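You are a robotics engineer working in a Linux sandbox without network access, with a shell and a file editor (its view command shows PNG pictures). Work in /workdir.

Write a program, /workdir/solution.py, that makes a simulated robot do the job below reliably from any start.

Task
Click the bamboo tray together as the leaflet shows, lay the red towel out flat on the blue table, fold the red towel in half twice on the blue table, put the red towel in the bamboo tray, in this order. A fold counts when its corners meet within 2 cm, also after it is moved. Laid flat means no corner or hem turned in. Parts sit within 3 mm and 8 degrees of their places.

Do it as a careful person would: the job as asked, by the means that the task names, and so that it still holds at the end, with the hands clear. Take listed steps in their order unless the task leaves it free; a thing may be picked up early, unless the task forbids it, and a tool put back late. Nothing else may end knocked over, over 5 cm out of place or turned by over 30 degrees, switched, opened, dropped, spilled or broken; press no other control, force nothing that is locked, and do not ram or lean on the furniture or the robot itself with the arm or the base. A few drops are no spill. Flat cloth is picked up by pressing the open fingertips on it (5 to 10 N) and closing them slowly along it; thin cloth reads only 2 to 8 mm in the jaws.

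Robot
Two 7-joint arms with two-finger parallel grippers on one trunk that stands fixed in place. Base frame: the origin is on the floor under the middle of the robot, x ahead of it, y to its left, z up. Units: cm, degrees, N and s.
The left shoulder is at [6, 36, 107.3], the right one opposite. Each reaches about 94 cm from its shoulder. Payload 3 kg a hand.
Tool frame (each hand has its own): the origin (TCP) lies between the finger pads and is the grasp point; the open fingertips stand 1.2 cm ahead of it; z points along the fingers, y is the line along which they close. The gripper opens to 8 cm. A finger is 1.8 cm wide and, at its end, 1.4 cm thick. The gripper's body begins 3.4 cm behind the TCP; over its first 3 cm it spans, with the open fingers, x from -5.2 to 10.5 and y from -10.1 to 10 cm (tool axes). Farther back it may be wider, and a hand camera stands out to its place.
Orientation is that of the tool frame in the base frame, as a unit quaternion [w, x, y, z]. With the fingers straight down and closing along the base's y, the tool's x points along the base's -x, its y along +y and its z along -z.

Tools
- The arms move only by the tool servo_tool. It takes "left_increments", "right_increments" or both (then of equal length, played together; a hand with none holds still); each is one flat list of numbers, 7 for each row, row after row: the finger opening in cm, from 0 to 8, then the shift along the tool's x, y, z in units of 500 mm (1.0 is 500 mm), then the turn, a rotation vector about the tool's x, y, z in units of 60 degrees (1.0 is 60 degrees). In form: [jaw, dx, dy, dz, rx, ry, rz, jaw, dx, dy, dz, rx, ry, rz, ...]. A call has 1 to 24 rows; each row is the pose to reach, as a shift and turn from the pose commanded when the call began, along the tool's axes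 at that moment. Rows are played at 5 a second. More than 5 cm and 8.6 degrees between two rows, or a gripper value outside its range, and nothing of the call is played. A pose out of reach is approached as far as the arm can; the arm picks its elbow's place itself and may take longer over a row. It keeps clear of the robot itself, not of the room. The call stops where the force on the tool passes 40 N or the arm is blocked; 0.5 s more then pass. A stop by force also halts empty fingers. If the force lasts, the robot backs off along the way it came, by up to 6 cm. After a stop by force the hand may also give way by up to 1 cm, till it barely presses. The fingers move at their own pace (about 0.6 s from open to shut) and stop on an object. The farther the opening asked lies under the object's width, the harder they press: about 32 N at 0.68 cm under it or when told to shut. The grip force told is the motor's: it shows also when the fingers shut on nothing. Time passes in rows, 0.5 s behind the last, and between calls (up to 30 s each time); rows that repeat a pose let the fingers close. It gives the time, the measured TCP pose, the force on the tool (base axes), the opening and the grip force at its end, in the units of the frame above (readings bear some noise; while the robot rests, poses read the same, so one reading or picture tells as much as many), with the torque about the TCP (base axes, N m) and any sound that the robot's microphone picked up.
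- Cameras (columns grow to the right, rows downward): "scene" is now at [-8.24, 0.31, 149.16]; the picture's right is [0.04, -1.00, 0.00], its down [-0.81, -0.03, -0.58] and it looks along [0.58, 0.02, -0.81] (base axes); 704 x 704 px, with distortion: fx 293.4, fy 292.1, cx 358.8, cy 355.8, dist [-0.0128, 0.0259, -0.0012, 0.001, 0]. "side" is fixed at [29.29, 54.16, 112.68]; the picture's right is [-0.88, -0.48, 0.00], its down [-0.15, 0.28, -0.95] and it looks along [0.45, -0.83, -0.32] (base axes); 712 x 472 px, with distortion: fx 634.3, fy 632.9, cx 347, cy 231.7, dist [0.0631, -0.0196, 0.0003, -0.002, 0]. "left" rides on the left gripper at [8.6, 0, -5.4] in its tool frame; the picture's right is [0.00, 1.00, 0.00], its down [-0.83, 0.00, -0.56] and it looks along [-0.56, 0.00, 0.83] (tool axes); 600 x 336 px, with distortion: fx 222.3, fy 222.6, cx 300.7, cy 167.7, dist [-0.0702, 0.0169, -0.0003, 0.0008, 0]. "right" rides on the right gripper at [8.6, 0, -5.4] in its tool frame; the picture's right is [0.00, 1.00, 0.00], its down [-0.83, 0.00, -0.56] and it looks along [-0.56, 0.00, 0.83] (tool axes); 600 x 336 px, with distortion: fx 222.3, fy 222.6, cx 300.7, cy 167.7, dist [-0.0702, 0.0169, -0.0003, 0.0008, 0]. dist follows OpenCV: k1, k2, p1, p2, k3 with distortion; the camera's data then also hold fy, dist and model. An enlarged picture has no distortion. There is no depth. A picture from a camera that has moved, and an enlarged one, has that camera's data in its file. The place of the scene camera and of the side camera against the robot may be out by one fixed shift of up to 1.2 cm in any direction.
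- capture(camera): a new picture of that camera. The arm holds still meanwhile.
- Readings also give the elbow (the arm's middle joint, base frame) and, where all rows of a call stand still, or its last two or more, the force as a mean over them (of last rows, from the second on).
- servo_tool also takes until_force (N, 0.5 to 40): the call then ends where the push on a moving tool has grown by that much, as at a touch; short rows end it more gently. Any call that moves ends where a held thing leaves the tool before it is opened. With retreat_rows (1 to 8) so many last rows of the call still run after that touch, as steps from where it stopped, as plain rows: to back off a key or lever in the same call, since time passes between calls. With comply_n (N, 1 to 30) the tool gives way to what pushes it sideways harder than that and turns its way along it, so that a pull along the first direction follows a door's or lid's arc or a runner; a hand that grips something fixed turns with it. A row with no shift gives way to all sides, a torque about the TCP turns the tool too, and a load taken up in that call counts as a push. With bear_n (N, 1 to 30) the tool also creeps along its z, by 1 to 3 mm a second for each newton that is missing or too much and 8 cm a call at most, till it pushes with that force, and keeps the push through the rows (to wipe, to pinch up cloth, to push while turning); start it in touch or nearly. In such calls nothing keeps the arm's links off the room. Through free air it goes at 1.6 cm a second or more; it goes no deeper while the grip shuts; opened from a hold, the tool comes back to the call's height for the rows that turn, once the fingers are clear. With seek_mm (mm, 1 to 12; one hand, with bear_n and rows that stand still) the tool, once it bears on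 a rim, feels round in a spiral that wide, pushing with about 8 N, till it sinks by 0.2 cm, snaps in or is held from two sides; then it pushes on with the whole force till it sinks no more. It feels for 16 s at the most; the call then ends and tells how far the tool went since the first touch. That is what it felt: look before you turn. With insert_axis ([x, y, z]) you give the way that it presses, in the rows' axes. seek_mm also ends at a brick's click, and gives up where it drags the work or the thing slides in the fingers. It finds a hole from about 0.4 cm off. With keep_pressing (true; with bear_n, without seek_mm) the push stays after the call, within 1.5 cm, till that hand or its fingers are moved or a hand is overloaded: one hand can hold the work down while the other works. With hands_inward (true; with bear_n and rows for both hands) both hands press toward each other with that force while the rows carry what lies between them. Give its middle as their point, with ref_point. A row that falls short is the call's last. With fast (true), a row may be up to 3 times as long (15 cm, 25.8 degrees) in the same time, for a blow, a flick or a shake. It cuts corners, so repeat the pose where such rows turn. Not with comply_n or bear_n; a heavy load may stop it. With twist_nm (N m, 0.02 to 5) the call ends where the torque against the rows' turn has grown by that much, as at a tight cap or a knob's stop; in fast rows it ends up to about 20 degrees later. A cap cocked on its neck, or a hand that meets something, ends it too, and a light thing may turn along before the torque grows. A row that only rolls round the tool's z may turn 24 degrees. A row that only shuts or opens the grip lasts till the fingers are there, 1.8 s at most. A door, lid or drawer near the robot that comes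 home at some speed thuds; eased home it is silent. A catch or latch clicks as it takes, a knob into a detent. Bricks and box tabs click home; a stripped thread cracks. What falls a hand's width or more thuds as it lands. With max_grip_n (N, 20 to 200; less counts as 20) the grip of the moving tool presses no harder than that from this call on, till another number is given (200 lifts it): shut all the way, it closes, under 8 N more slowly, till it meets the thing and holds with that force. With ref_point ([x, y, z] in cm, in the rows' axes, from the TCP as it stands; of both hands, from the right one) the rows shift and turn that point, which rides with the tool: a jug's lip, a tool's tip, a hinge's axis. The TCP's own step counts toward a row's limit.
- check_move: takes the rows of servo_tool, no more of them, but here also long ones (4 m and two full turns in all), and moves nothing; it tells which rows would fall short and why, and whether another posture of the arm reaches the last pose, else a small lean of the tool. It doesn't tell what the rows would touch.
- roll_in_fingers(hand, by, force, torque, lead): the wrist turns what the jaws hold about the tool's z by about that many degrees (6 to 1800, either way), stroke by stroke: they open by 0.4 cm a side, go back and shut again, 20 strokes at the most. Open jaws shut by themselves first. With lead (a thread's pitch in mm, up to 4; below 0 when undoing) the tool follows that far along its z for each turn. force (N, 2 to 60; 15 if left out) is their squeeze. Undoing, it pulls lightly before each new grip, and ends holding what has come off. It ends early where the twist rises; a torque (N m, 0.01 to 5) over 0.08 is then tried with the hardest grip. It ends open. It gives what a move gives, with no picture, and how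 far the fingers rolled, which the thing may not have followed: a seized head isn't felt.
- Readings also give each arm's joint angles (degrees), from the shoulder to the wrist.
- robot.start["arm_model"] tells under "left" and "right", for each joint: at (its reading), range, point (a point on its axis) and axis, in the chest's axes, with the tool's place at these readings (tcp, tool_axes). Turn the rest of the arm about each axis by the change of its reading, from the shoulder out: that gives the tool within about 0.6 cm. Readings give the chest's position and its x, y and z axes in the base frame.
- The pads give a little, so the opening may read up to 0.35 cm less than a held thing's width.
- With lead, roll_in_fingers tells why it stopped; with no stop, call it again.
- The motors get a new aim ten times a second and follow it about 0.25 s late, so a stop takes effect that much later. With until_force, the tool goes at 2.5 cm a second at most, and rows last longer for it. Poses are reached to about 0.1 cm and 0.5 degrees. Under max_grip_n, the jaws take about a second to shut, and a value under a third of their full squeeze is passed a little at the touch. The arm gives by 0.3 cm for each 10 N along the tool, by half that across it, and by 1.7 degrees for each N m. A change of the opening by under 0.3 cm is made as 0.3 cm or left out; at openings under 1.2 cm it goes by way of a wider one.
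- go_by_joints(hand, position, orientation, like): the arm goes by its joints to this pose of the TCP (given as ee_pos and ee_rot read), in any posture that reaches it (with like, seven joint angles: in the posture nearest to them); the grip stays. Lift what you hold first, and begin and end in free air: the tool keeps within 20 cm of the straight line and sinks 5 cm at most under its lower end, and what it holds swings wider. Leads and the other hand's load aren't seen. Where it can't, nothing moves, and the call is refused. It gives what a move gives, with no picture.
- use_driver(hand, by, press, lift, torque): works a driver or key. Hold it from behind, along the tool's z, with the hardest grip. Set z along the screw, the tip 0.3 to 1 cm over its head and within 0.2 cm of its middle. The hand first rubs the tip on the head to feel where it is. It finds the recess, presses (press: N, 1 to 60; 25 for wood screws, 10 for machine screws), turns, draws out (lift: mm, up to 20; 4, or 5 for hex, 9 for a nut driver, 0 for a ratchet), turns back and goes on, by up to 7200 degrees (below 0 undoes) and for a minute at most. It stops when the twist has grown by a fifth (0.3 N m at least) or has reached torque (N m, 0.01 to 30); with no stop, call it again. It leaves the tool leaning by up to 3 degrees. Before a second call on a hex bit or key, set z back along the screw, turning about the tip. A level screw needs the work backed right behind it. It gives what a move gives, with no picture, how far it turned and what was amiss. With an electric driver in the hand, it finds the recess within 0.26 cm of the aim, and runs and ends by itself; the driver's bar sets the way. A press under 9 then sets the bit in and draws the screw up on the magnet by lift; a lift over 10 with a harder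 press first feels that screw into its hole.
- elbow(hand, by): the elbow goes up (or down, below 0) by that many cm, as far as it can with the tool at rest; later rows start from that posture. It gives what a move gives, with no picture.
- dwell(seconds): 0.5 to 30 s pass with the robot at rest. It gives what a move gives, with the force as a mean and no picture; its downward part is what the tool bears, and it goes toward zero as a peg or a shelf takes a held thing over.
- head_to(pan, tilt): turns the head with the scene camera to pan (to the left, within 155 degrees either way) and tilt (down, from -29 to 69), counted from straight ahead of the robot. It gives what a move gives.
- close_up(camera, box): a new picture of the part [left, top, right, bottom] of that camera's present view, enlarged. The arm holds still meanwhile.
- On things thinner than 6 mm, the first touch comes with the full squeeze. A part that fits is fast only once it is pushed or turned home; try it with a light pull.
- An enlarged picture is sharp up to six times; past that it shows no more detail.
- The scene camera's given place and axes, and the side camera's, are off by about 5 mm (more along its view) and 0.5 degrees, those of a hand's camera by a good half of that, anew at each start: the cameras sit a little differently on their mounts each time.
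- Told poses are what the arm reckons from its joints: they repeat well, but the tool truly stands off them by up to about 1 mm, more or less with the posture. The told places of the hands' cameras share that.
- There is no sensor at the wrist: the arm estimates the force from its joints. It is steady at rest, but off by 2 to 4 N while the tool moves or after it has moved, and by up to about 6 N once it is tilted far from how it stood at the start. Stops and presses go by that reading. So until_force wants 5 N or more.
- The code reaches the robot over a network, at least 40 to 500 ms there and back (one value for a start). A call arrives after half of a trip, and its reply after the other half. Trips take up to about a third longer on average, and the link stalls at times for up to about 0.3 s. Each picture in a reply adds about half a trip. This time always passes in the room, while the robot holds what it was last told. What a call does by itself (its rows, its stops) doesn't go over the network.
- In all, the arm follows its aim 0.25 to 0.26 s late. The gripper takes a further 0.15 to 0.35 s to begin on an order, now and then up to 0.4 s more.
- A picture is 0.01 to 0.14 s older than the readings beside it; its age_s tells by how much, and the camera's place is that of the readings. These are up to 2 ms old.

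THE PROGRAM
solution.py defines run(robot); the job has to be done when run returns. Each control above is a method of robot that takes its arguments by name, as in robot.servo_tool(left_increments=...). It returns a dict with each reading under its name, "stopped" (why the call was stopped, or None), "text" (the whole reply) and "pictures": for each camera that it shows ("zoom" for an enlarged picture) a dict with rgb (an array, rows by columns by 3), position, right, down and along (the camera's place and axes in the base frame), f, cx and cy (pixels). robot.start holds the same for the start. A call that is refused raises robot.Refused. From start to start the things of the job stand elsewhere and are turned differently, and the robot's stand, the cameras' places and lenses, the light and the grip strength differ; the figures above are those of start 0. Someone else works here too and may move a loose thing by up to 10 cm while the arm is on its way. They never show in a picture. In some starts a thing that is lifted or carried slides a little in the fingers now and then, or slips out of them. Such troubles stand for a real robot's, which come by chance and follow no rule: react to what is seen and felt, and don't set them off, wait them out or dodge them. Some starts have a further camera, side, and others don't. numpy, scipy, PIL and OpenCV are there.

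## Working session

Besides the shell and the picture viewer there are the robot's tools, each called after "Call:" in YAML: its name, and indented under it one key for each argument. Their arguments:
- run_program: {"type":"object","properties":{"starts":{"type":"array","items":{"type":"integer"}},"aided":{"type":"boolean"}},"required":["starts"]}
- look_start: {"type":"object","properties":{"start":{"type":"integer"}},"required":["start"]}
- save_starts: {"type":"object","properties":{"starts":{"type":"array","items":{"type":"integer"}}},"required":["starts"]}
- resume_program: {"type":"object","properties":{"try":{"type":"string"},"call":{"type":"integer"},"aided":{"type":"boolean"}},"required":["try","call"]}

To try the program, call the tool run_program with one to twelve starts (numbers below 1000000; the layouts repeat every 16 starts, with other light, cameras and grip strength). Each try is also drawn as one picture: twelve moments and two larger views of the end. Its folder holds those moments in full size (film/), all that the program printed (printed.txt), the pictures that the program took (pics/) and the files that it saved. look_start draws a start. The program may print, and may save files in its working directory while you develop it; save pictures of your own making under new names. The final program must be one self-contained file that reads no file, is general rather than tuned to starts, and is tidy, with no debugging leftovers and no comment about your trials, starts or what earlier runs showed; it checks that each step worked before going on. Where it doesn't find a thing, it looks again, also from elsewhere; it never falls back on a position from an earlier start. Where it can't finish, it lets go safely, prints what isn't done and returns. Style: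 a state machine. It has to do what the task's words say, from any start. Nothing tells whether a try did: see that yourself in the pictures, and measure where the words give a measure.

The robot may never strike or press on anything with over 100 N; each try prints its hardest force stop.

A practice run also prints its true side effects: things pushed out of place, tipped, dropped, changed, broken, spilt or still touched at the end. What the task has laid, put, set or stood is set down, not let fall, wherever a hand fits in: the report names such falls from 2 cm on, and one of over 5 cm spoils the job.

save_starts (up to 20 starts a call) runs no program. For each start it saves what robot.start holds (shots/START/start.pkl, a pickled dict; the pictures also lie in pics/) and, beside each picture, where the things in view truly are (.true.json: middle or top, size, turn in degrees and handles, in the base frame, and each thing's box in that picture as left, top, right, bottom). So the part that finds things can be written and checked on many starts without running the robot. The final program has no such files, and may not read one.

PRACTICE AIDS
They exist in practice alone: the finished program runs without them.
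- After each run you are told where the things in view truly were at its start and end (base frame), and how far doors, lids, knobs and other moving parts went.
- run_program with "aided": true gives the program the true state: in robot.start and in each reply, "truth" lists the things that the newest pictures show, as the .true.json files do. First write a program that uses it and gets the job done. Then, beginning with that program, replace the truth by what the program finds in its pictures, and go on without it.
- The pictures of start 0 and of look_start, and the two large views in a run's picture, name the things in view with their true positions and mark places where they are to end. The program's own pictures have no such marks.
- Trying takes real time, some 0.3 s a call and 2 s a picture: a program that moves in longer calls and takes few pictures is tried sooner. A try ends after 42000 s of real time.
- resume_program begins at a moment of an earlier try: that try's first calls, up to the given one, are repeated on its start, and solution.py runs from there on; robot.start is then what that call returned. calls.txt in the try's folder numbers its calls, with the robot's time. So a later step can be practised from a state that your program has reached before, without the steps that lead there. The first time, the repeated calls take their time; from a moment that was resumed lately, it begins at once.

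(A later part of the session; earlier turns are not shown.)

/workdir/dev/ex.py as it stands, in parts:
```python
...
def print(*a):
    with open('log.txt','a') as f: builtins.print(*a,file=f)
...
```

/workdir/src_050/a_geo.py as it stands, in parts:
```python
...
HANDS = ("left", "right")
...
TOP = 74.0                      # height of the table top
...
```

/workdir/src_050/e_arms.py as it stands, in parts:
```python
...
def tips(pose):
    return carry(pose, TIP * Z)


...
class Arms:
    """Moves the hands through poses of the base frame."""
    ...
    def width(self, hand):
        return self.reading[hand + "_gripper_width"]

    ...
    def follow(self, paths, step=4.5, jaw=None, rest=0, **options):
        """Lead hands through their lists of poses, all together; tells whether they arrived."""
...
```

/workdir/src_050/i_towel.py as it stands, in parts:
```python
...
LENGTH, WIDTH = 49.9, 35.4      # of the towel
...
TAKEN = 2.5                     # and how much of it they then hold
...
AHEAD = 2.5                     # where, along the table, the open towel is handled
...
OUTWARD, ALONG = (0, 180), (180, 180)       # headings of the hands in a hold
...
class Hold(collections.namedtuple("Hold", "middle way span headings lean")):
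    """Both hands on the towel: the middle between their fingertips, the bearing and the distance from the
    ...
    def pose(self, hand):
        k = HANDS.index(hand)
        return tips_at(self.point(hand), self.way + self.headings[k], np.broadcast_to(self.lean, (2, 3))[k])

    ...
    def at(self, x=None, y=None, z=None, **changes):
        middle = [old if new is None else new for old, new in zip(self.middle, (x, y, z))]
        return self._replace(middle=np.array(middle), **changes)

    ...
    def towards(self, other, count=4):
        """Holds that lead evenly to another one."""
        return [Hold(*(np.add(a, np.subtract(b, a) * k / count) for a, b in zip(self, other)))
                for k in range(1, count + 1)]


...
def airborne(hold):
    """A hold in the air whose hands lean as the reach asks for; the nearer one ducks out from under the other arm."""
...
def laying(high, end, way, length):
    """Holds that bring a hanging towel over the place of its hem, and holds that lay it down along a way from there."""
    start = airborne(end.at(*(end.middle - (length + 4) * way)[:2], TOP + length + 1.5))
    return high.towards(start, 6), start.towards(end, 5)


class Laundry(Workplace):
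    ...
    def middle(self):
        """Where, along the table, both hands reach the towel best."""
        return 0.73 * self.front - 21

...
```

```bash
cd /workdir; awk '$1>=200{printf "%s:%s:%s ", $1,int($2),substr($4,1,2)}' runs/050_start436/calls.txt | fold -w 220; echo; sed -n 1,200p dev/devtools.py | grep -n "def note" -A22 | cut -c1-220
```

```text
200:424:se 201:425:se 202:427:se 203:435:se 204:438:se 205:442:se 206:448:se 207:448:cl 208:453:se 209:459:se 210:465:se 211:466:se 212:469:se 213:469:cl 214:470:ch 215:473:se 216:474:se 217:476:se 218:481:se 219:482:se 
220:487:se 221:489:se 222:489:cl 223:494:se 224:500:se 225:502:se 226:503:se 227:506:se 228:506:cl 229:510:se 230:513:se 231:516:se 232:517:se 233:520:se 234:521:cl 235:524:se 236:526:se 237:528:go 238:529:go 239:534:se 
240:536:se 241:537:se 242:543:se 243:543:ch 244:550:se 245:556:se 246:558:se 247:560:se 248:562:se 249:564:se 250:569:se 251:575:go 252:575:cl 253:576:ch 254:580:se 255:583:se 256:586:se 257:587:se 258:591:se 259:591:cl 
260:592:ch 261:595:se 262:598:se 263:601:se 264:602:se 265:605:se 266:605:cl 267:606:ch 268:609:go 269:612:se 270:614:se 271:616:se 272:619:se 273:621:se 274:626:se 275:626:cl 276:631:se 277:636:se 278:638:se 279:640:se 
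280:643:se 281:643:cl 282:646:se 283:650:se 284:653:se 285:654:se 286:657:se 287:657:cl 288:661:se 289:664:se 290:667:se 291:668:se 292:671:se 293:671:cl 294:675:se 295:677:se 296:678:go 297:681:go 298:686:se 299:688:se 
300:689:se 301:695:se 302:695:ch 303:701:se 304:707:se 305:709:se 306:711:se 307:713:se 308:714:se 309:719:se 310:725:go 311:726:cl 312:727:ch 313:730:se 314:733:se 315:735:se 316:737:se 317:739:se 318:740:cl 319:741:ch 
320:744:se 321:747:se 322:750:se 323:751:se 324:754:se 325:754:cl 326:755:ch 327:758:go 328:761:se 329:762:se 330:765:se 331:769:se 332:770:se 333:772:se 334:773:se 335:776:se 336:784:se 337:786:se 338:791:se 339:793:se 
340:793:cl 341:798:se 342:804:se 343:805:se 344:807:se 345:810:se 346:811:go 347:813:go 348:813:cl 349:817:se 350:820:se 351:823:se 352:824:se 353:827:se 354:827:cl 355:830:se 356:832:se 357:836:go 358:840:go 359:844:se 
360:847:se 361:848:se 362:853:se 363:854:ch 364:860:se 365:866:se 366:868:se 367:870:se 368:871:se 369:873:se 370:877:se 371:883:go 372:883:cl 373:884:ch 374:889:se 375:892:se 376:895:se 377:896:se 378:899:se 379:899:cl 
380:901:ch 381:904:se 382:907:se 383:909:se 384:911:se 385:914:se 386:914:cl 387:915:ch 388:918:go 389:921:se 390:922:se 391:925:se 392:933:se 393:935:se 394:940:se 395:940:cl 396:945:se 397:950:se 398:952:se 399:954:se 
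400:958:se 401:958:cl 402:961:se 403:964:se 404:966:se 405:967:se 406:970:se 407:970:cl 408:974:se 409:977:se 410:978:se 411:980:se 412:982:se 413:983:cl 414:986:se 415:989:se 416:991:se 417:992:se 418:995:se 419:995:cl 
420:998:se 421:1002:se 422:1004:se 423:1006:se 424:1009:se 425:1009:cl 426:1013:se 427:1015:se 428:1017:go 429:1020:go 430:1024:se 431:1027:se 432:1028:se 433:1033:se 434:1033:ch 435:1040:se 436:1045:se 437:1047:se 438:1
049:se 439:1051:se 440:1053:se 441:1057:se 442:1064:go 443:1064:cl 444:1067:ch 445:1071:se 446:1074:se 447:1077:se 448:1078:se 449:1081:se 450:1081:cl 451:1082:ch 452:1086:se 453:1089:se 454:1091:se 455:1092:se 456:1095:
se 457:1096:cl 458:1097:ch 459:1100:se 460:1103:se 461:1106:se 462:1107:se 463:1110:se 464:1110:cl 465:1111:ch 466:1114:go 467:1118:se 468:1119:se 469:1122:se 470:1126:se 471:1127:se 472:1129:se 473:1131:se 474:1133:se 4
75:1136:se 476:1138:se 477:1144:se 478:1145:se 479:1145:cl 480:1151:se 481:1156:se 482:1157:se 483:1159:se 484:1162:se 485:1164:go 486:1169:go 487:1170:cl 488:1173:se 489:1176:se 490:1177:se 491:1178:se 492:1181:se 493:1
182:cl 494:1185:se 495:1188:se 496:1192:se 497:1193:se 498:1197:se 499:1197:cl 500:1201:se 501:1203:se 502:1206:go 503:1210:go 504:1214:se 505:1217:se 506:1219:se 507:1225:se 508:1225:ch 509:1231:se 510:1237:se 511:1239:
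se 512:1241:se 513:1243:se 514:1245:se 515:1249:se 516:1255:go 517:1255:cl 518:1259:go 519:1263:se 520:1265:se 521:1267:se 522:1275:se 523:1277:se 524:1280:se 525:1282:se 526:1287:se 527:1288:se 528:1290:se 529:1294:se 5
30:1295:go 531:1295:cl 532:1299:se 533:1302:se 534:1305:se 535:1307:se 536:1309:se 537:1310:cl 538:1313:se 539:1316:se 540:1317:go 541:1320:go 542:1324:se 543:1326:se 544:1328:se 545:1331:se 546:1333:se 547:1338:se 548:1
338:cl 549:1340:se 550:1340:cl 551:1344:se 552:1346:se 553:1347:se 554:1350:se 555:1352:se 556:1353:cl 557:1358:se 558:1361:se 559:1364:se 560:1366:se 561:1369:se 562:1371:go 563:1371:cl 564:1372:cl 565:1376:se 566:1377:
dw 567:1377:cl 568:1379:se 569:1381:se 570:1383:se 571:1386:se 572:1388:se 573:1389:se 574:1390:dw 575:1391:cl 576:1394:se 577:1397:go 578:1397:cl 579:1398:cl 580:1403:se 581:1406:se 582:1407:go 583:1410:go 584:1414:se 5
85:1417:se 586:1418:se 587:1424:se 588:1428:se 589:1429:se 590:1432:se 591:1435:se 592:1436:cl 
7:def note(arms,plan,options):
8-    r=arms.reading; LOGT[0]=r['t']; e=extra(r)
9-    bad=[(h,apart(arms.pose(h),rows[-1][1])) for h,rows in plan.items() if np.any(apart(arms.pose(h),rows[-1][1])>[.8,3])]
10-    expected=isinstance(options,dict) and ('until_force' in options or 'seek_mm' in options or 'bear_n' in options)
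11-    if expected: e=[l for l in e if 'heard' in l or 'short' in l or 'left the' in l or 'its limit' in l or 'leant' in l or 'blocked' in l]; bad=[]
12-    if e or bad or options=='joints':
13-        log('     !',options,e,bad,[(h,r[h+'_ee_pos'],np.round(r[h+'_joint angles']).astype(int).tolist()) for h in (plan or HANDS)] if bad or options=='joints' else '')
14-TRUTH={}; NPIC=[0]
15-def keep(eyes,camera,view,r):
16-    LOGT[0]=eyes.arms.reading['t']; NPIC[0]+=1
17-    z=dict(r['pictures']['zoom']); z['rgb']=cv2.imencode('.jpg',z['rgb'],[1,95])[1]
18-    view.n=NPIC[0]; view.truth=r.get('truth',[])
19-    with open('views.pkl','ab') as f: pickle.dump(dict(n=NPIC[0],t=LOGT[0],camera=camera,pic=z,error=eyes.error[camera],tint=view.tint,truth=view.truth,pose={h:eyes.arms.pose(h) for h in HANDS},width={h:eyes.arms.widt
20-DEVNAMES={'board':'back board','block':'name block','rail':'black side rail','tray':'bamboo tray'}
21-def versus(view,kind,pose):
22-    sh=TRAY if kind=='tray' else SHAPES[kind]; c=carry(pose,(sh.low+sh.high)/2+[0,0,.38*(kind=='tray')])
23-    ts=[t for t in view.truth if t['name']==DEVNAMES[kind] and 'centre' in t]
24-    if not ts: return ''
25-    t=min(ts,key=lambda t:np.linalg.norm(t['centre']-c))
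26-    return 'err %s yaw %.1f tilt %s/%.1f'%(pose[:3,:3].T@(c-t['centre']),wrap(bearing(pose[:,0])-t['yaw']-90*(kind in('rail','tray')),0,180),t['tilt'],np.degrees(np.arccos(np.clip(pose[2,2],-1,1))))
27-def true_towel(view):
28-    for t in view.truth:
29-        if t['name']=='red towel':
```

```bash
cd /workdir; grep -h -A1 "aloft" runs/03[589]_start*/log.txt | grep peek | cut -c1-260 | head -12; grep -h -B3 " lay Hold" runs/03[589]_start*/log.txt | grep peek | cut -c1-260 | head; sed -n 27,70p dev/devtools.py | cut -c1-260
cat > dev/x5.py <<'EOF'
def run(robot):
    arms=Arms(robot); arms.jaw=dict.fromkeys(HANDS,0)
    def show(tag):
        r=robot.capture(camera='scene'); t=[t for t in r['truth'] if t['name']=='red towel']
        print(tag,[tips(arms.pose(h)).round(1).tolist() for h in HANDS],t and t[0]['own_corners'],t and t[0]['centre'])
    show('aloft')
    left,right=(tips(arms.pose(h)) for h in HANDS)
    high=airborne(Hold(np.array([65,AHEAD,TOP+50]),90,np.linalg.norm(left-right)-0.3,OUTWARD,0*X))
    end=high.at(35.36+19.3,-8,TOP+1.2,way=0,lean=np.outer([-28,-20],X))
    there,down=laying(high,end,-Y,LENGTH-TAKEN)
    go=lambda holds,**o: arms.follow({h:[x.pose(h) for x in holds] for h in HANDS},**o)
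    go(there,step=3.0,rest=5); show('there')
    go(down[:1],step=2.5); show('down1')
    go(down[1:],step=2.5); show('down')
EOF
python3 dev/build.py x5.py
```

```text
 425.4    peek 46 [array([35.68, 17.95, 74.58]), array([ 35.65, -12.99,  74.63])] [48.4, 15.5, 74.2, 61.0, -8.6, 75.9, 33.9, -14.4, 75.8, 33.6, 18.8, 76.7] 78.20 0.67
 431.4    peek 47 [array([ 51.9 ,  18.01, 124.02]), array([ 51.8 , -12.97, 124.16])] [53.4, 21.3, 77.6, 50.5, -13.2, 77.2, 51.4, -14.3, 126.3, 51.9, 18.9, 127.1] 127.10 0.10
 399.4    peek 44 [array([35.73, 18.13, 74.57]), array([ 35.74, -13.16,  74.59])] [53.7, 19.1, 74.3, 60.6, -11.2, 74.6, 33.6, -13.9, 76.7, 33.5, 18.7, 76.9] 78.90 0.63
 405.3    peek 45 [array([ 52.1 ,  18.26, 123.98]), array([ 52.1 , -13.06, 123.96])] [49.7, 20.6, 77.6, 49.4, -13.7, 77.6, 52.0, -13.8, 126.9, 52.2, 18.8, 127.1] 127.10 0.10
 370.0    peek 41 [array([ 51.88,  17.98, 124.12]), array([ 52.01, -12.91, 124.09])] [50.9, 20.0, 77.1, 48.2, -14.3, 77.7, 52.0, -13.8, 126.8, 51.9, 18.9, 126.5] 126.80 0.10
 459.7    peek 48 [array([40.49, 25.14, 74.74]), array([ 40.52, -19.91,  74.64])] [38.5, 25.5, 76.7, 62.0, 26.4, 74.3, 62.4, -22.2, 74.3, 38.5, -21.1, 76.7] 76.70 0.82
 466.0    peek 49 [array([ 52.12,  25.18, 124.  ]), array([ 52.  , -20.03, 124.04])] [52.1, 25.6, 126.8, 53.7, 26.4, 91.7, 53.5, -22.7, 91.5, 52.0, -21.2, 126.8] 126.80 0.15
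 399.8    peek 48 [array([40.41, 18.16, 74.77]), array([ 40.36, -12.98,  74.74])] [58.4, 16.0, 74.2, 67.7, -8.4, 74.2, 38.5, -14.2, 76.6, 38.6, 19.0, 76.5] 78.50 0.65
 405.3    peek 49 [array([ 52.04,  17.89, 124.07]), array([ 52.09, -12.86, 123.95])] [52.3, 20.2, 76.9, 49.6, -13.9, 77.7, 52.1, -14.1, 126.5, 52.1, 18.7, 126.5] 126.50 0.09
 392.8    peek 42 [array([40.48, 18.2 , 74.62]), array([ 40.52, -12.88,  74.61])] [59.9, 17.7, 74.2, 67.3, -11.0, 74.6, 39.3, -14.5, 75.8, 38.4, 18.9, 76.6] 78.70 0.67
def true_towel(view):
    for t in view.truth:
        if t['name']=='red towel':
            C=np.array(t['own_corners']); g=[round(float(np.linalg.norm(C[i]-C[j])),1) for i in range(4) for j in range(i)]
            return C.ravel().round(1).tolist(),t['top_z'],t['lies_open'],*(['GAPS',g] if min(g)<5 else [])
    return ()
class V:
    press=10; loss=7.2; back=0.15; unpinch=1; along=3.0; across=4.5; far=10.0; near=-5.3; x1=57; z1=20; x2=60; peeks=True
    @staticmethod
    def peek(job,hand=None):
        if not V.peeks: return
        if hand: view=job.eyes.take(hand,(170,110,430,336))
        else: view=job.eyes.take('scene',(130,80,570,520))
        log('   peek',view.n,[tips(job.arms.pose(h)) for h in HANDS],*true_towel(view))
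    @staticmethod
    def tail(job):
        if not V.peeks: return
        y=tips(job.arms.pose('left'))[1]-10; view=job.eyes.scene((job.front-8,job.front+30),(y-22,y+22))
        log('   tail',view.n,*true_towel(view))
    @staticmethod
    def finish(job):
        x,y,_=spot(job.tray); view=job.eyes.scene((x-22,x+22),(y-22,y+22)); log('FINAL',view.n,spot(job.tray),*true_towel(view))
    t0=None; cap=400
    @staticmethod
    def begin(job):
        if V.t0 is None: V.t0=LOGT[0]; log('CLOTH begins')
    @staticmethod
    def over(job):
        if V.t0 is not None and LOGT[0]>V.t0+V.cap: log('CAPPED'); return True
```

Call:
resume_program:
  try: "050_start436"
  call: 243
  aided: true

```text
start 436: the program ran to its end; ended at 559 s after 7 calls; force stops 0; side effects: red towel is still touched; picture: runs/054_start436/film.png
truly, at the start (base frame, cm): bamboo tray middle [60.2, -40.1, 75.7], turned 30.0 degrees; back board middle [67.3, -5.2, 76.6], turned -83.0 degrees; name block middle [72.2, -3.0, 76.1], turned -103.0 degrees; black side rail middle [46.3, -0.1, 74.8], turned -93.0 degrees; black side rail middle [57.2, -9.5, 74.8], turned 180.0 degrees; red towel middle [59.0, 20.1, 75.9], its own corners [[49.6, 30.2, 76.2], [51.1, 10.4, 74.1], [70.0, 12.7, 74.5], [70.1, 26.8, 74.1]], 23% lying open; blue table top [71.5, 0.0, 74.0], turned -90.0 degrees; bamboo tray top [60.2, -40.1, 74.6], turned 30.0 degrees
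truly, at the end (base frame, cm): bamboo tray middle [50.0, -47.1, 75.7], turned 0.0 degrees; back board middle [49.9, -31.7, 77.2], turned 180.0 degrees; name block middle [50.1, -62.5, 76.7], turned -179.0 degrees; black side rail middle [38.3, -47.2, 78.2], turned -180.0 degrees; black side rail middle [61.7, -47.1, 78.2], turned 0.0 degrees; red towel middle [55.0, 13.9, 74.3], its own corners [[70.6, -8.2, 78.2], [36.7, -7.9, 76.6], [37.7, 34.9, 74.1], [72.4, 33.9, 74.1]], 93% lying open; blue table top [71.5, 0.0, 74.0], turned -90.0 degrees; bamboo tray top [50.0, -47.1, 74.6], turned 0.0 degrees; leaflet middle [92.3, 0.7, 87.3], turned -95.0 degrees
aloft [[65.2, 17.9, 123.8], [64.9, -12.7, 124.1]] [[65.2, 19.8, 126.0], [64.8, -14.8, 126.2], [66.3, -15.5, 76.3], [64.8, 19.4, 76.6]] [65.1, 2.0, 100.5]
there [[69.8, 43.4, 123.0], [39.6, 43.4, 122.9]] [[71.6, 43.4, 125.2], [37.4, 41.6, 123.8], [36.2, 45.7, 76.0], [71.1, 45.3, 75.8]] [53.9, 44.7, 99.8]
down1 [[69.8, 33.2, 113.3], [39.6, 33.2, 113.4]] [[71.4, 33.2, 115.7], [37.3, 31.6, 114.6], [36.4, 44.1, 74.1], [70.3, 40.5, 74.1]] [54.0, 37.0, 91.2]
down [[70.0, -8.2, 75.4], [39.3, -7.9, 75.4]] [[70.6, -8.2, 78.2], [36.7, -7.9, 76.6], [37.7, 34.9, 74.1], [72.4, 33.9, 74.1]] [55.0, 13.9, 74.3]
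```

```bash
cd /workdir; cp final_050.py solution.py
```

```text
(no output)
```

```bash
cd /workdir; cat > dev/x5.py <<'EOF'
def run(robot):
    arms=Arms(robot); arms.jaw=dict.fromkeys(HANDS,0)
    def corners():
        r=robot.capture(camera='scene'); t=[t for t in r['truth'] if t['name']=='red towel']
        return (np.array(t[0]['own_corners'])[2:,1:].ravel().tolist(),t[0]['lies_open']) if t else None
    left,right=(tips(arms.pose(h)) for h in HANDS)
    high=airborne(Hold(np.array([65,AHEAD,TOP+50]),90,np.linalg.norm(left-right)-0.3,OUTWARD,0*X))
    end=high.at(35.36+19.3,-8,TOP+1.2,way=0,lean=np.outer([-28,-20],X))
    there,down=laying(high,end,-Y,LENGTH-TAKEN); start=there[-1]
    go=lambda holds,**o: arms.follow({h:[x.pose(h) for x in holds] for h in HANDS},**o)
    go(there,step=3.0,rest=5)
    for k,v in enumerate([(7,3.3),None,(7,3.3),(9,4),None,(5,3),(7,3.3),(9,4),None,(5,3),(7,3.3),(9,4),None,(5,3),(7,2.6),(7,4)]):
        path=down
        if v:
            first=start.at(*(start.middle+[0,-v[0],-v[1]])); path=[first,*first.towards(end,5)]
        go(path,step=2.5); print(v,corners(),[arms.width(h) for h in HANDS])
        go([*end.towards(start.at(y=start.middle[1]-12,z=TOP+50),5),start],step=3.5,rest=3+k%4)
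EOF
python3 dev/build.py x5.py
```

```text
(no output)
```

Call:
resume_program:
  try: "050_start436"
  call: 243
  aided: true

```text
start 436: the program ran to its end; ended at 791 s after 65 calls; force stops 0; side effects: red towel is still touched; picture: runs/055_start436/film.png
truly, at the start (base frame, cm): bamboo tray middle [60.2, -40.1, 75.7], turned 30.0 degrees; back board middle [67.3, -5.2, 76.6], turned -83.0 degrees; name block middle [72.2, -3.0, 76.1], turned -103.0 degrees; black side rail middle [46.3, -0.1, 74.8], turned -93.0 degrees; black side rail middle [57.2, -9.5, 74.8], turned 180.0 degrees; red towel middle [59.0, 20.1, 75.9], its own corners [[49.6, 30.2, 76.2], [51.1, 10.4, 74.1], [70.0, 12.7, 74.5], [70.1, 26.8, 74.1]], 23% lying open; blue table top [71.5, 0.0, 74.0], turned -90.0 degrees; bamboo tray top [60.2, -40.1, 74.6], turned 30.0 degrees
truly, at the end (base frame, cm): bamboo tray middle [50.0, -47.1, 75.7], turned 0.0 degrees; back board middle [49.9, -31.7, 77.2], turned 180.0 degrees; name block middle [50.1, -62.5, 76.7], turned -179.0 degrees; black side rail middle [38.3, -47.2, 78.2], turned -180.0 degrees; black side rail middle [61.7, -47.1, 78.2], turned 0.0 degrees; red towel middle [53.9, 42.7, 99.8], its own corners [[71.6, 43.3, 125.0], [37.6, 41.6, 123.8], [35.7, 39.3, 76.8], [70.7, 38.5, 75.5]], 13% lying open; blue table top [71.5, 0.0, 74.0], turned -90.0 degrees; bamboo tray top [50.0, -47.1, 74.6], turned 0.0 degrees
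(7, 3.3) ([38.4, 74.2, 38.2, 74.2], 0.96) [0.2, 0.2]
None ([38.4, 74.1, 38.2, 74.2], 0.96) [0.2, 0.2]
(7, 3.3) ([38.3, 74.1, 38.3, 74.3], 0.96) [0.2, 0.2]
(9, 4) ([38.5, 74.1, 38.2, 74.3], 0.96) [0.2, 0.2]
None ([38.4, 74.1, 38.4, 74.2], 0.96) [0.2, 0.2]
(5, 3) ([38.3, 74.1, 38.2, 74.3], 0.95) [0.2, 0.2]
(7, 3.3) ([38.4, 74.1, 38.2, 74.3], 0.95) [0.2, 0.2]
(9, 4) ([38.5, 74.1, 38.2, 74.3], 0.95) [0.2, 0.2]
None ([38.4, 74.1, 38.2, 74.2], 0.95) [0.2, 0.2]
(5, 3) ([38.3, 74.1, 38.3, 74.3], 0.95) [0.2, 0.2]
(7, 3.3) ([38.4, 74.1, 38.2, 74.2], 0.95) [0.2, 0.2]
(9, 4) ([35.5, 74.1, 38.3, 74.2], 0.94) [0.2, 0.2]
None ([34.9, 74.1, 31.0, 74.1], 0.91) [0.2, 0.2]
(5, 3) ([34.9, 74.1, 31.3, 74.1], 0.91) [0.2, 0.2]
(7, 2.6) ([34.8, 74.1, 31.3, 74.1], 0.91) [0.2, 0.2]
(7, 4) ([34.8, 74.1, 31.3, 74.1], 0.91) [0.2, 0.2]
```

```bash
cd /workdir; cp final_050.py solution.py
```

```text
(no output)
```

```bash
cd /workdir; cat > dev/x5.py <<'EOF'
def run(robot):
    arms=Arms(robot); arms.jaw=dict.fromkeys(HANDS,0)
    def corners():
        r=robot.capture(camera='scene'); t=[t for t in r['truth'] if t['name']=='red towel']
        return (np.array(t[0]['own_corners'])[2:,1:].ravel().tolist(),t[0]['lies_open'],[round(tips(arms.pose(h))[1],1) for h in HANDS]) if t else None
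    left,right=(tips(arms.pose(h)) for h in HANDS)
    high=airborne(Hold(np.array([65,AHEAD,TOP+50]),90,np.linalg.norm(left-right)-0.3,OUTWARD,0*X))
    end=high.at(35.36+19.3,-8,TOP+1.2,way=0,lean=np.outer([-28,-20],X))
    there,down=laying(high,end,-Y,LENGTH-TAKEN); start=there[-1]
    go=lambda holds,**o: arms.follow({h:[x.pose(h) for x in holds] for h in HANDS},**o)
    go(there,step=3.0,rest=5)
    for k,v in enumerate([None,None,(7,3.3,2.5),(12,3.8,4.5),None,(14,4.5,2.5),None,(8,6,4.9),None]):
        if v:
            first=start.at(*(start.middle+[0,-v[0],-v[1]])); go([first,*first.towards(end,5)],step=v[2])
        else: go(down,step=2.5)
        print(v,corners())
        if k==0: go([end.at(y=-14,z=TOP+2)],step=2); print('dragged',corners())
        go([*end.towards(start.at(y=start.middle[1]-6,z=TOP+50),5),start],step=3); robot.dwell(seconds=2); print('   hangs',corners()); robot.dwell(seconds=0.5); print('   hangs',corners())
EOF
python3 dev/build.py x5.py
```

```text
(no output)
```

Call:
resume_program:
  try: "050_start436"
  call: 243
  aided: true

```text
start 436: the program ran to its end; ended at 739 s after 82 calls; force stops 0; side effects: red towel is still touched; picture: runs/056_start436/film.png
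truly, at the start (base frame, cm): bamboo tray middle [60.2, -40.1, 75.7], turned 30.0 degrees; back board middle [67.3, -5.2, 76.6], turned -83.0 degrees; name block middle [72.2, -3.0, 76.1], turned -103.0 degrees; black side rail middle [46.3, -0.1, 74.8], turned -93.0 degrees; black side rail middle [57.2, -9.5, 74.8], turned 180.0 degrees; red towel middle [59.0, 20.1, 75.9], its own corners [[49.6, 30.2, 76.2], [51.1, 10.4, 74.1], [70.0, 12.7, 74.5], [70.1, 26.8, 74.1]], 23% lying open; blue table top [71.5, 0.0, 74.0], turned -90.0 degrees; bamboo tray top [60.2, -40.1, 74.6], turned 30.0 degrees
truly, at the end (base frame, cm): bamboo tray middle [50.0, -47.1, 75.7], turned 0.0 degrees; back board middle [49.9, -31.7, 77.2], turned 180.0 degrees; name block middle [50.1, -62.5, 76.7], turned -179.0 degrees; black side rail middle [38.3, -47.2, 78.2], turned -180.0 degrees; black side rail middle [61.7, -47.1, 78.2], turned 0.0 degrees; red towel middle [54.2, 44.0, 99.9], its own corners [[71.6, 43.5, 125.3], [37.4, 41.7, 123.7], [36.1, 44.2, 76.0], [71.3, 44.8, 75.9]], 8% lying open; blue table top [71.5, 0.0, 74.0], turned -90.0 degrees; bamboo tray top [50.0, -47.1, 74.6], turned 0.0 degrees
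None ([38.4, 74.1, 38.2, 74.3], 0.96, [np.float64(-8.0), np.float64(-8.0)])
dragged ([32.3, 74.1, 32.3, 74.3], 0.95, [np.float64(-13.9), np.float64(-14.0)])
   hangs ([43.0, 76.0, 44.2, 75.8], 0.08, [np.float64(43.3), np.float64(43.3)])
   hangs ([43.5, 76.0, 44.7, 75.8], 0.08, [np.float64(43.3), np.float64(43.3)])
None ([38.5, 74.1, 38.2, 74.3], 0.96, [np.float64(-8.1), np.float64(-7.8)])
   hangs ([45.3, 75.8, 46.5, 75.9], 0.1, [np.float64(43.4), np.float64(43.3)])
   hangs ([44.8, 75.8, 45.6, 75.8], 0.1, [np.float64(43.4), np.float64(43.3)])
(7, 3.3, 2.5) ([38.5, 74.1, 38.3, 74.3], 0.96, [np.float64(-8.0), np.float64(-7.9)])
   hangs ([43.1, 76.0, 44.5, 75.8], 0.08, [np.float64(43.4), np.float64(43.3)])
   hangs ([43.6, 76.0, 45.0, 75.8], 0.08, [np.float64(43.4), np.float64(43.3)])
(12, 3.8, 4.5) ([38.4, 74.1, 38.2, 74.3], 0.96, [np.float64(-8.1), np.float64(-7.9)])
   hangs ([45.1, 76.0, 45.8, 75.8], 0.08, [np.float64(43.5), np.float64(43.4)])
   hangs ([44.7, 76.0, 45.2, 75.8], 0.08, [np.float64(43.5), np.float64(43.4)])
None ([38.4, 74.1, 38.3, 74.3], 0.96, [np.float64(-8.0), np.float64(-8.0)])
   hangs ([43.5, 76.0, 44.4, 75.8], 0.09, [np.float64(43.3), np.float64(43.3)])
   hangs ([43.8, 76.0, 44.7, 75.8], 0.09, [np.float64(43.3), np.float64(43.3)])
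(14, 4.5, 2.5) ([38.1, 74.1, 38.3, 74.3], 0.96, [np.float64(-8.0), np.float64(-7.9)])
   hangs ([45.4, 76.0, 46.0, 75.9], 0.08, [np.float64(43.2), np.float64(43.4)])
   hangs ([44.3, 76.0, 45.4, 75.9], 0.08, [np.float64(43.2), np.float64(43.4)])
None ([38.4, 74.1, 38.4, 74.3], 0.96, [np.float64(-8.0), np.float64(-8.0)])
   hangs ([42.9, 76.0, 44.2, 75.8], 0.08, [np.float64(43.4), np.float64(43.4)])
   hangs ([43.6, 76.0, 44.6, 75.8], 0.09, [np.float64(43.4), np.float64(43.4)])
(8, 6, 4.9) ([38.4, 74.1, 38.3, 74.3], 0.96, [np.float64(-8.0), np.float64(-8.0)])
   hangs ([43.4, 75.9, 44.1, 75.9], 0.08, [np.float64(43.2), np.float64(43.4)])
   hangs ([44.0, 75.9, 44.5, 75.9], 0.08, [np.float64(43.2), np.float64(43.4)])
None ([38.4, 74.1, 38.3, 74.3], 0.96, [np.float64(-8.0), np.float64(-7.9)])
   hangs ([45.5, 76.0, 45.7, 75.9], 0.08, [np.float64(43.5), np.float64(43.4)])
   hangs ([44.8, 76.0, 45.2, 75.9], 0.08, [np.float64(43.5), np.float64(43.4)])
```

```bash
cd /workdir; cp final_050.py solution.py
```

```text
(no output)
```

```bash
cd /workdir; cmp solution.py final_050.py && echo same; wc solution.py; ls runs | tail -5; ls dev; cat dev/end050.py
```

```text
same
  2032  13296 108084 solution.py
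052_start442
053_start442
054_start436
055_start436
056_start436
b1.py
b2.py
b3.py
b4.py
b5.py
base0.py
build.py
bw.py
cal.pkl
cal2.pkl
cal3.pkl
cr.py
data.py
devtools.py
dry.py
e1.py
e2.py
e3.py
e30.py
e31.py
e32.py
e33.py
e34.py
e35.py
e36.py
e4.py
e45.py
e46.py
e47.py
e48.py
e5.py
e6.py
ed.py
end050.py
ex.py
ex2.py
f1.py
f2.py
fl2.py
flat.py
flat436.py
g1.py
g2.npy
g2.py
g3.py
g4.py
g_tray_old.py
gaps.py
hl.py
ids.py
k5.py
k6.py
k7.py
k8.py
kin.py
lib.py
m.png
m0.png
m1.png
m2.png
mid.py
mk.py
mkexp.py
mont.py
o1
o2
p1.py
p2.py
p3.py
p4.py
p7.py
pin.py
q1.py
q2.pkl
q2.py
q3.py
seq.py
sh1.py
show.py
stages.png
stages.py
sumc.py
t1.py
t10.py
t11.py
t12.py
t13.py
t14.py
t15.py
t16.py
t16b.py
t17.py
t18.py
t19.py
t2.py
t20.py
t21.py
t22.py
t23.py
t24.py
t25.py
t26.py
t3.py
t4.py
t5.py
t6.py
t7.py
t8.py
t9.py
truth.py
up1.py
up2.py
wl.py
x1.py
x2.py
x3.py
x4.py
x5.py
x6.py
x7.py
x8.py
import numpy as np, itertools
# start: tray(x,y,yaw), board, block, rail, rail (x,y,z,yaw), towel corners
D={
432:([59.9,-21.5,-179],[60.1,-36.9,77.2,-179],[59.6,-6.1,76.7,0],[71.6,-21.3,78.2,1],[48.2,-21.7,78.2,-179],[[49.3,-10.1,74.9],[49.2,-10.3,74.9],[49.4,-10.3,74.7],[50.2,-10.0,75.2]]),
433:([50.0,-33.2,0],[50.1,-17.8,77.2,179],[49.9,-48.6,76.7,-179],[38.3,-33.2,78.2,180],[61.7,-33.3,78.2,180],[[39.7,-21.5,75.0],[39.9,-21.4,74.9],[40.0,-21.5,74.7],[40.4,-21.2,75.1]]),
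434:([54.9,-25.5,-1],[55.0,-10.1,77.2,179],[54.7,-40.9,76.7,-180],[66.6,-25.7,78.2,-1],[43.2,-25.4,78.2,-1],[[44.9,-13.9,75.0],[45.1,-13.9,74.9],[45.2,-13.8,74.7],[45.5,-13.8,75.2]]),
435:([54.8,-25.6,-1],[55.1,-10.2,77.2,179],[54.6,-41.0,76.7,180],[66.5,-25.8,78.2,-1],[43.1,-25.4,78.2,-1],[[45.1,-14.1,75.0],[44.8,-13.8,74.9],[45.1,-14.0,74.7],[45.5,-13.8,75.1]]),
436:([50.0,-28.8,-1],[50.2,-13.4,77.2,179],[49.8,-44.2,76.7,180],[38.3,-28.7,78.2,179],[61.7,-29.0,78.2,-1],[[40.1,-17.6,75.0],[41.0,-16.2,75.0],[40.6,-16.9,75.2],[41.1,-16.8,74.8]]),
437:([50.1,-29.1,0],[50.2,-13.7,77.2,180],[50.1,-44.5,76.7,-180],[61.8,-29.2,78.2,0],[38.4,-29.0,78.2,180],[[39.8,-17.6,75.0],[40.1,-17.5,74.9],[40.0,-17.6,74.7],[40.6,-17.2,75.2]]),
438:([54.8,-24.1,-1],[55.0,-8.7,77.2,179],[54.7,-39.6,76.7,-180],[43.1,-24.0,78.2,-1],[66.5,-24.3,78.2,179],[[45.2,-12.2,74.7],[46.3,-12.0,75.3],[45.3,-12.5,75.3],[45.4,-12.7,74.9]]),
439:([50.1,-28.6,-1],[50.2,-13.1,77.2,179],[49.9,-44.0,76.7,0],[61.8,-28.7,78.2,179],[38.4,-28.4,78.2,179],[[40.1,-16.5,74.7],[40.8,-16.5,75.1],[40.4,-17.1,75.0],[40.2,-16.9,74.9]]),
440:([50.0,-29.4,-1],[50.2,-14.0,77.2,0],[49.8,-44.8,76.7,0],[38.3,-29.3,78.2,-1],[61.7,-29.5,78.2,-1],[[40.0,-18.1,75.0],[39.9,-17.7,74.9],[39.9,-17.7,74.7],[40.8,-17.7,75.2]]),
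441:([54.9,-24.2,-1],[55.2,-8.8,77.2,-1],[54.6,-39.6,76.7,-2],[66.6,-24.5,78.2,-1],[43.2,-24.0,78.2,-1],[[45.3,-11.8,74.7],[46.7,-11.8,75.1],[45.5,-12.5,75.2],[45.6,-12.0,74.9]]),
442:([54.7,-24.2,-180],[54.8,-39.6,77.2,-179],[54.7,-8.7,76.7,0],[66.4,-24.1,78.2,-180],[43.0,-24.2,78.2,0],[[44.7,-12.4,74.7],[45.6,-12.4,75.3],[45.0,-13.0,75.0],[44.9,-12.9,74.9]]),
443:([55.0,-24.4,-179],[55.3,-39.9,77.2,-179],[54.8,-9.0,76.7,-180],[66.7,-24.3,78.2,-179],[43.3,-24.6,78.2,-179],[[44.4,-12.5,74.7],[45.3,-12.5,75.4],[44.8,-13.2,75.2],[44.5,-13.0,74.9]])}
def report(D):
  for s,(t,*P,C) in D.items():
    a=np.radians(t[2]+90); ex=np.array([np.cos(a),np.sin(a)]); ey=np.array([-ex[1],ex[0]]); C=np.array(C); o=[]
    for p,g in zip(P,((15.4,0,77.2),(-15.4,0,76.7),(0,11.7,78.25),(0,11.7,78.25))):
        d=np.array(p[:2])-t[:2]; l=np.array([d@ex,abs(d@ey),p[2]]); o.append((np.linalg.norm(l-g),abs((p[3]-t[2]+90)%180-90)))
    print(s,'parts max %.2f cm %.0f deg'%tuple(np.max(o,0)),' widest corner gap %.2f'%max(np.linalg.norm(a-b) for a,b in itertools.combinations(C,2)))
if __name__=='__main__': report(D)
```

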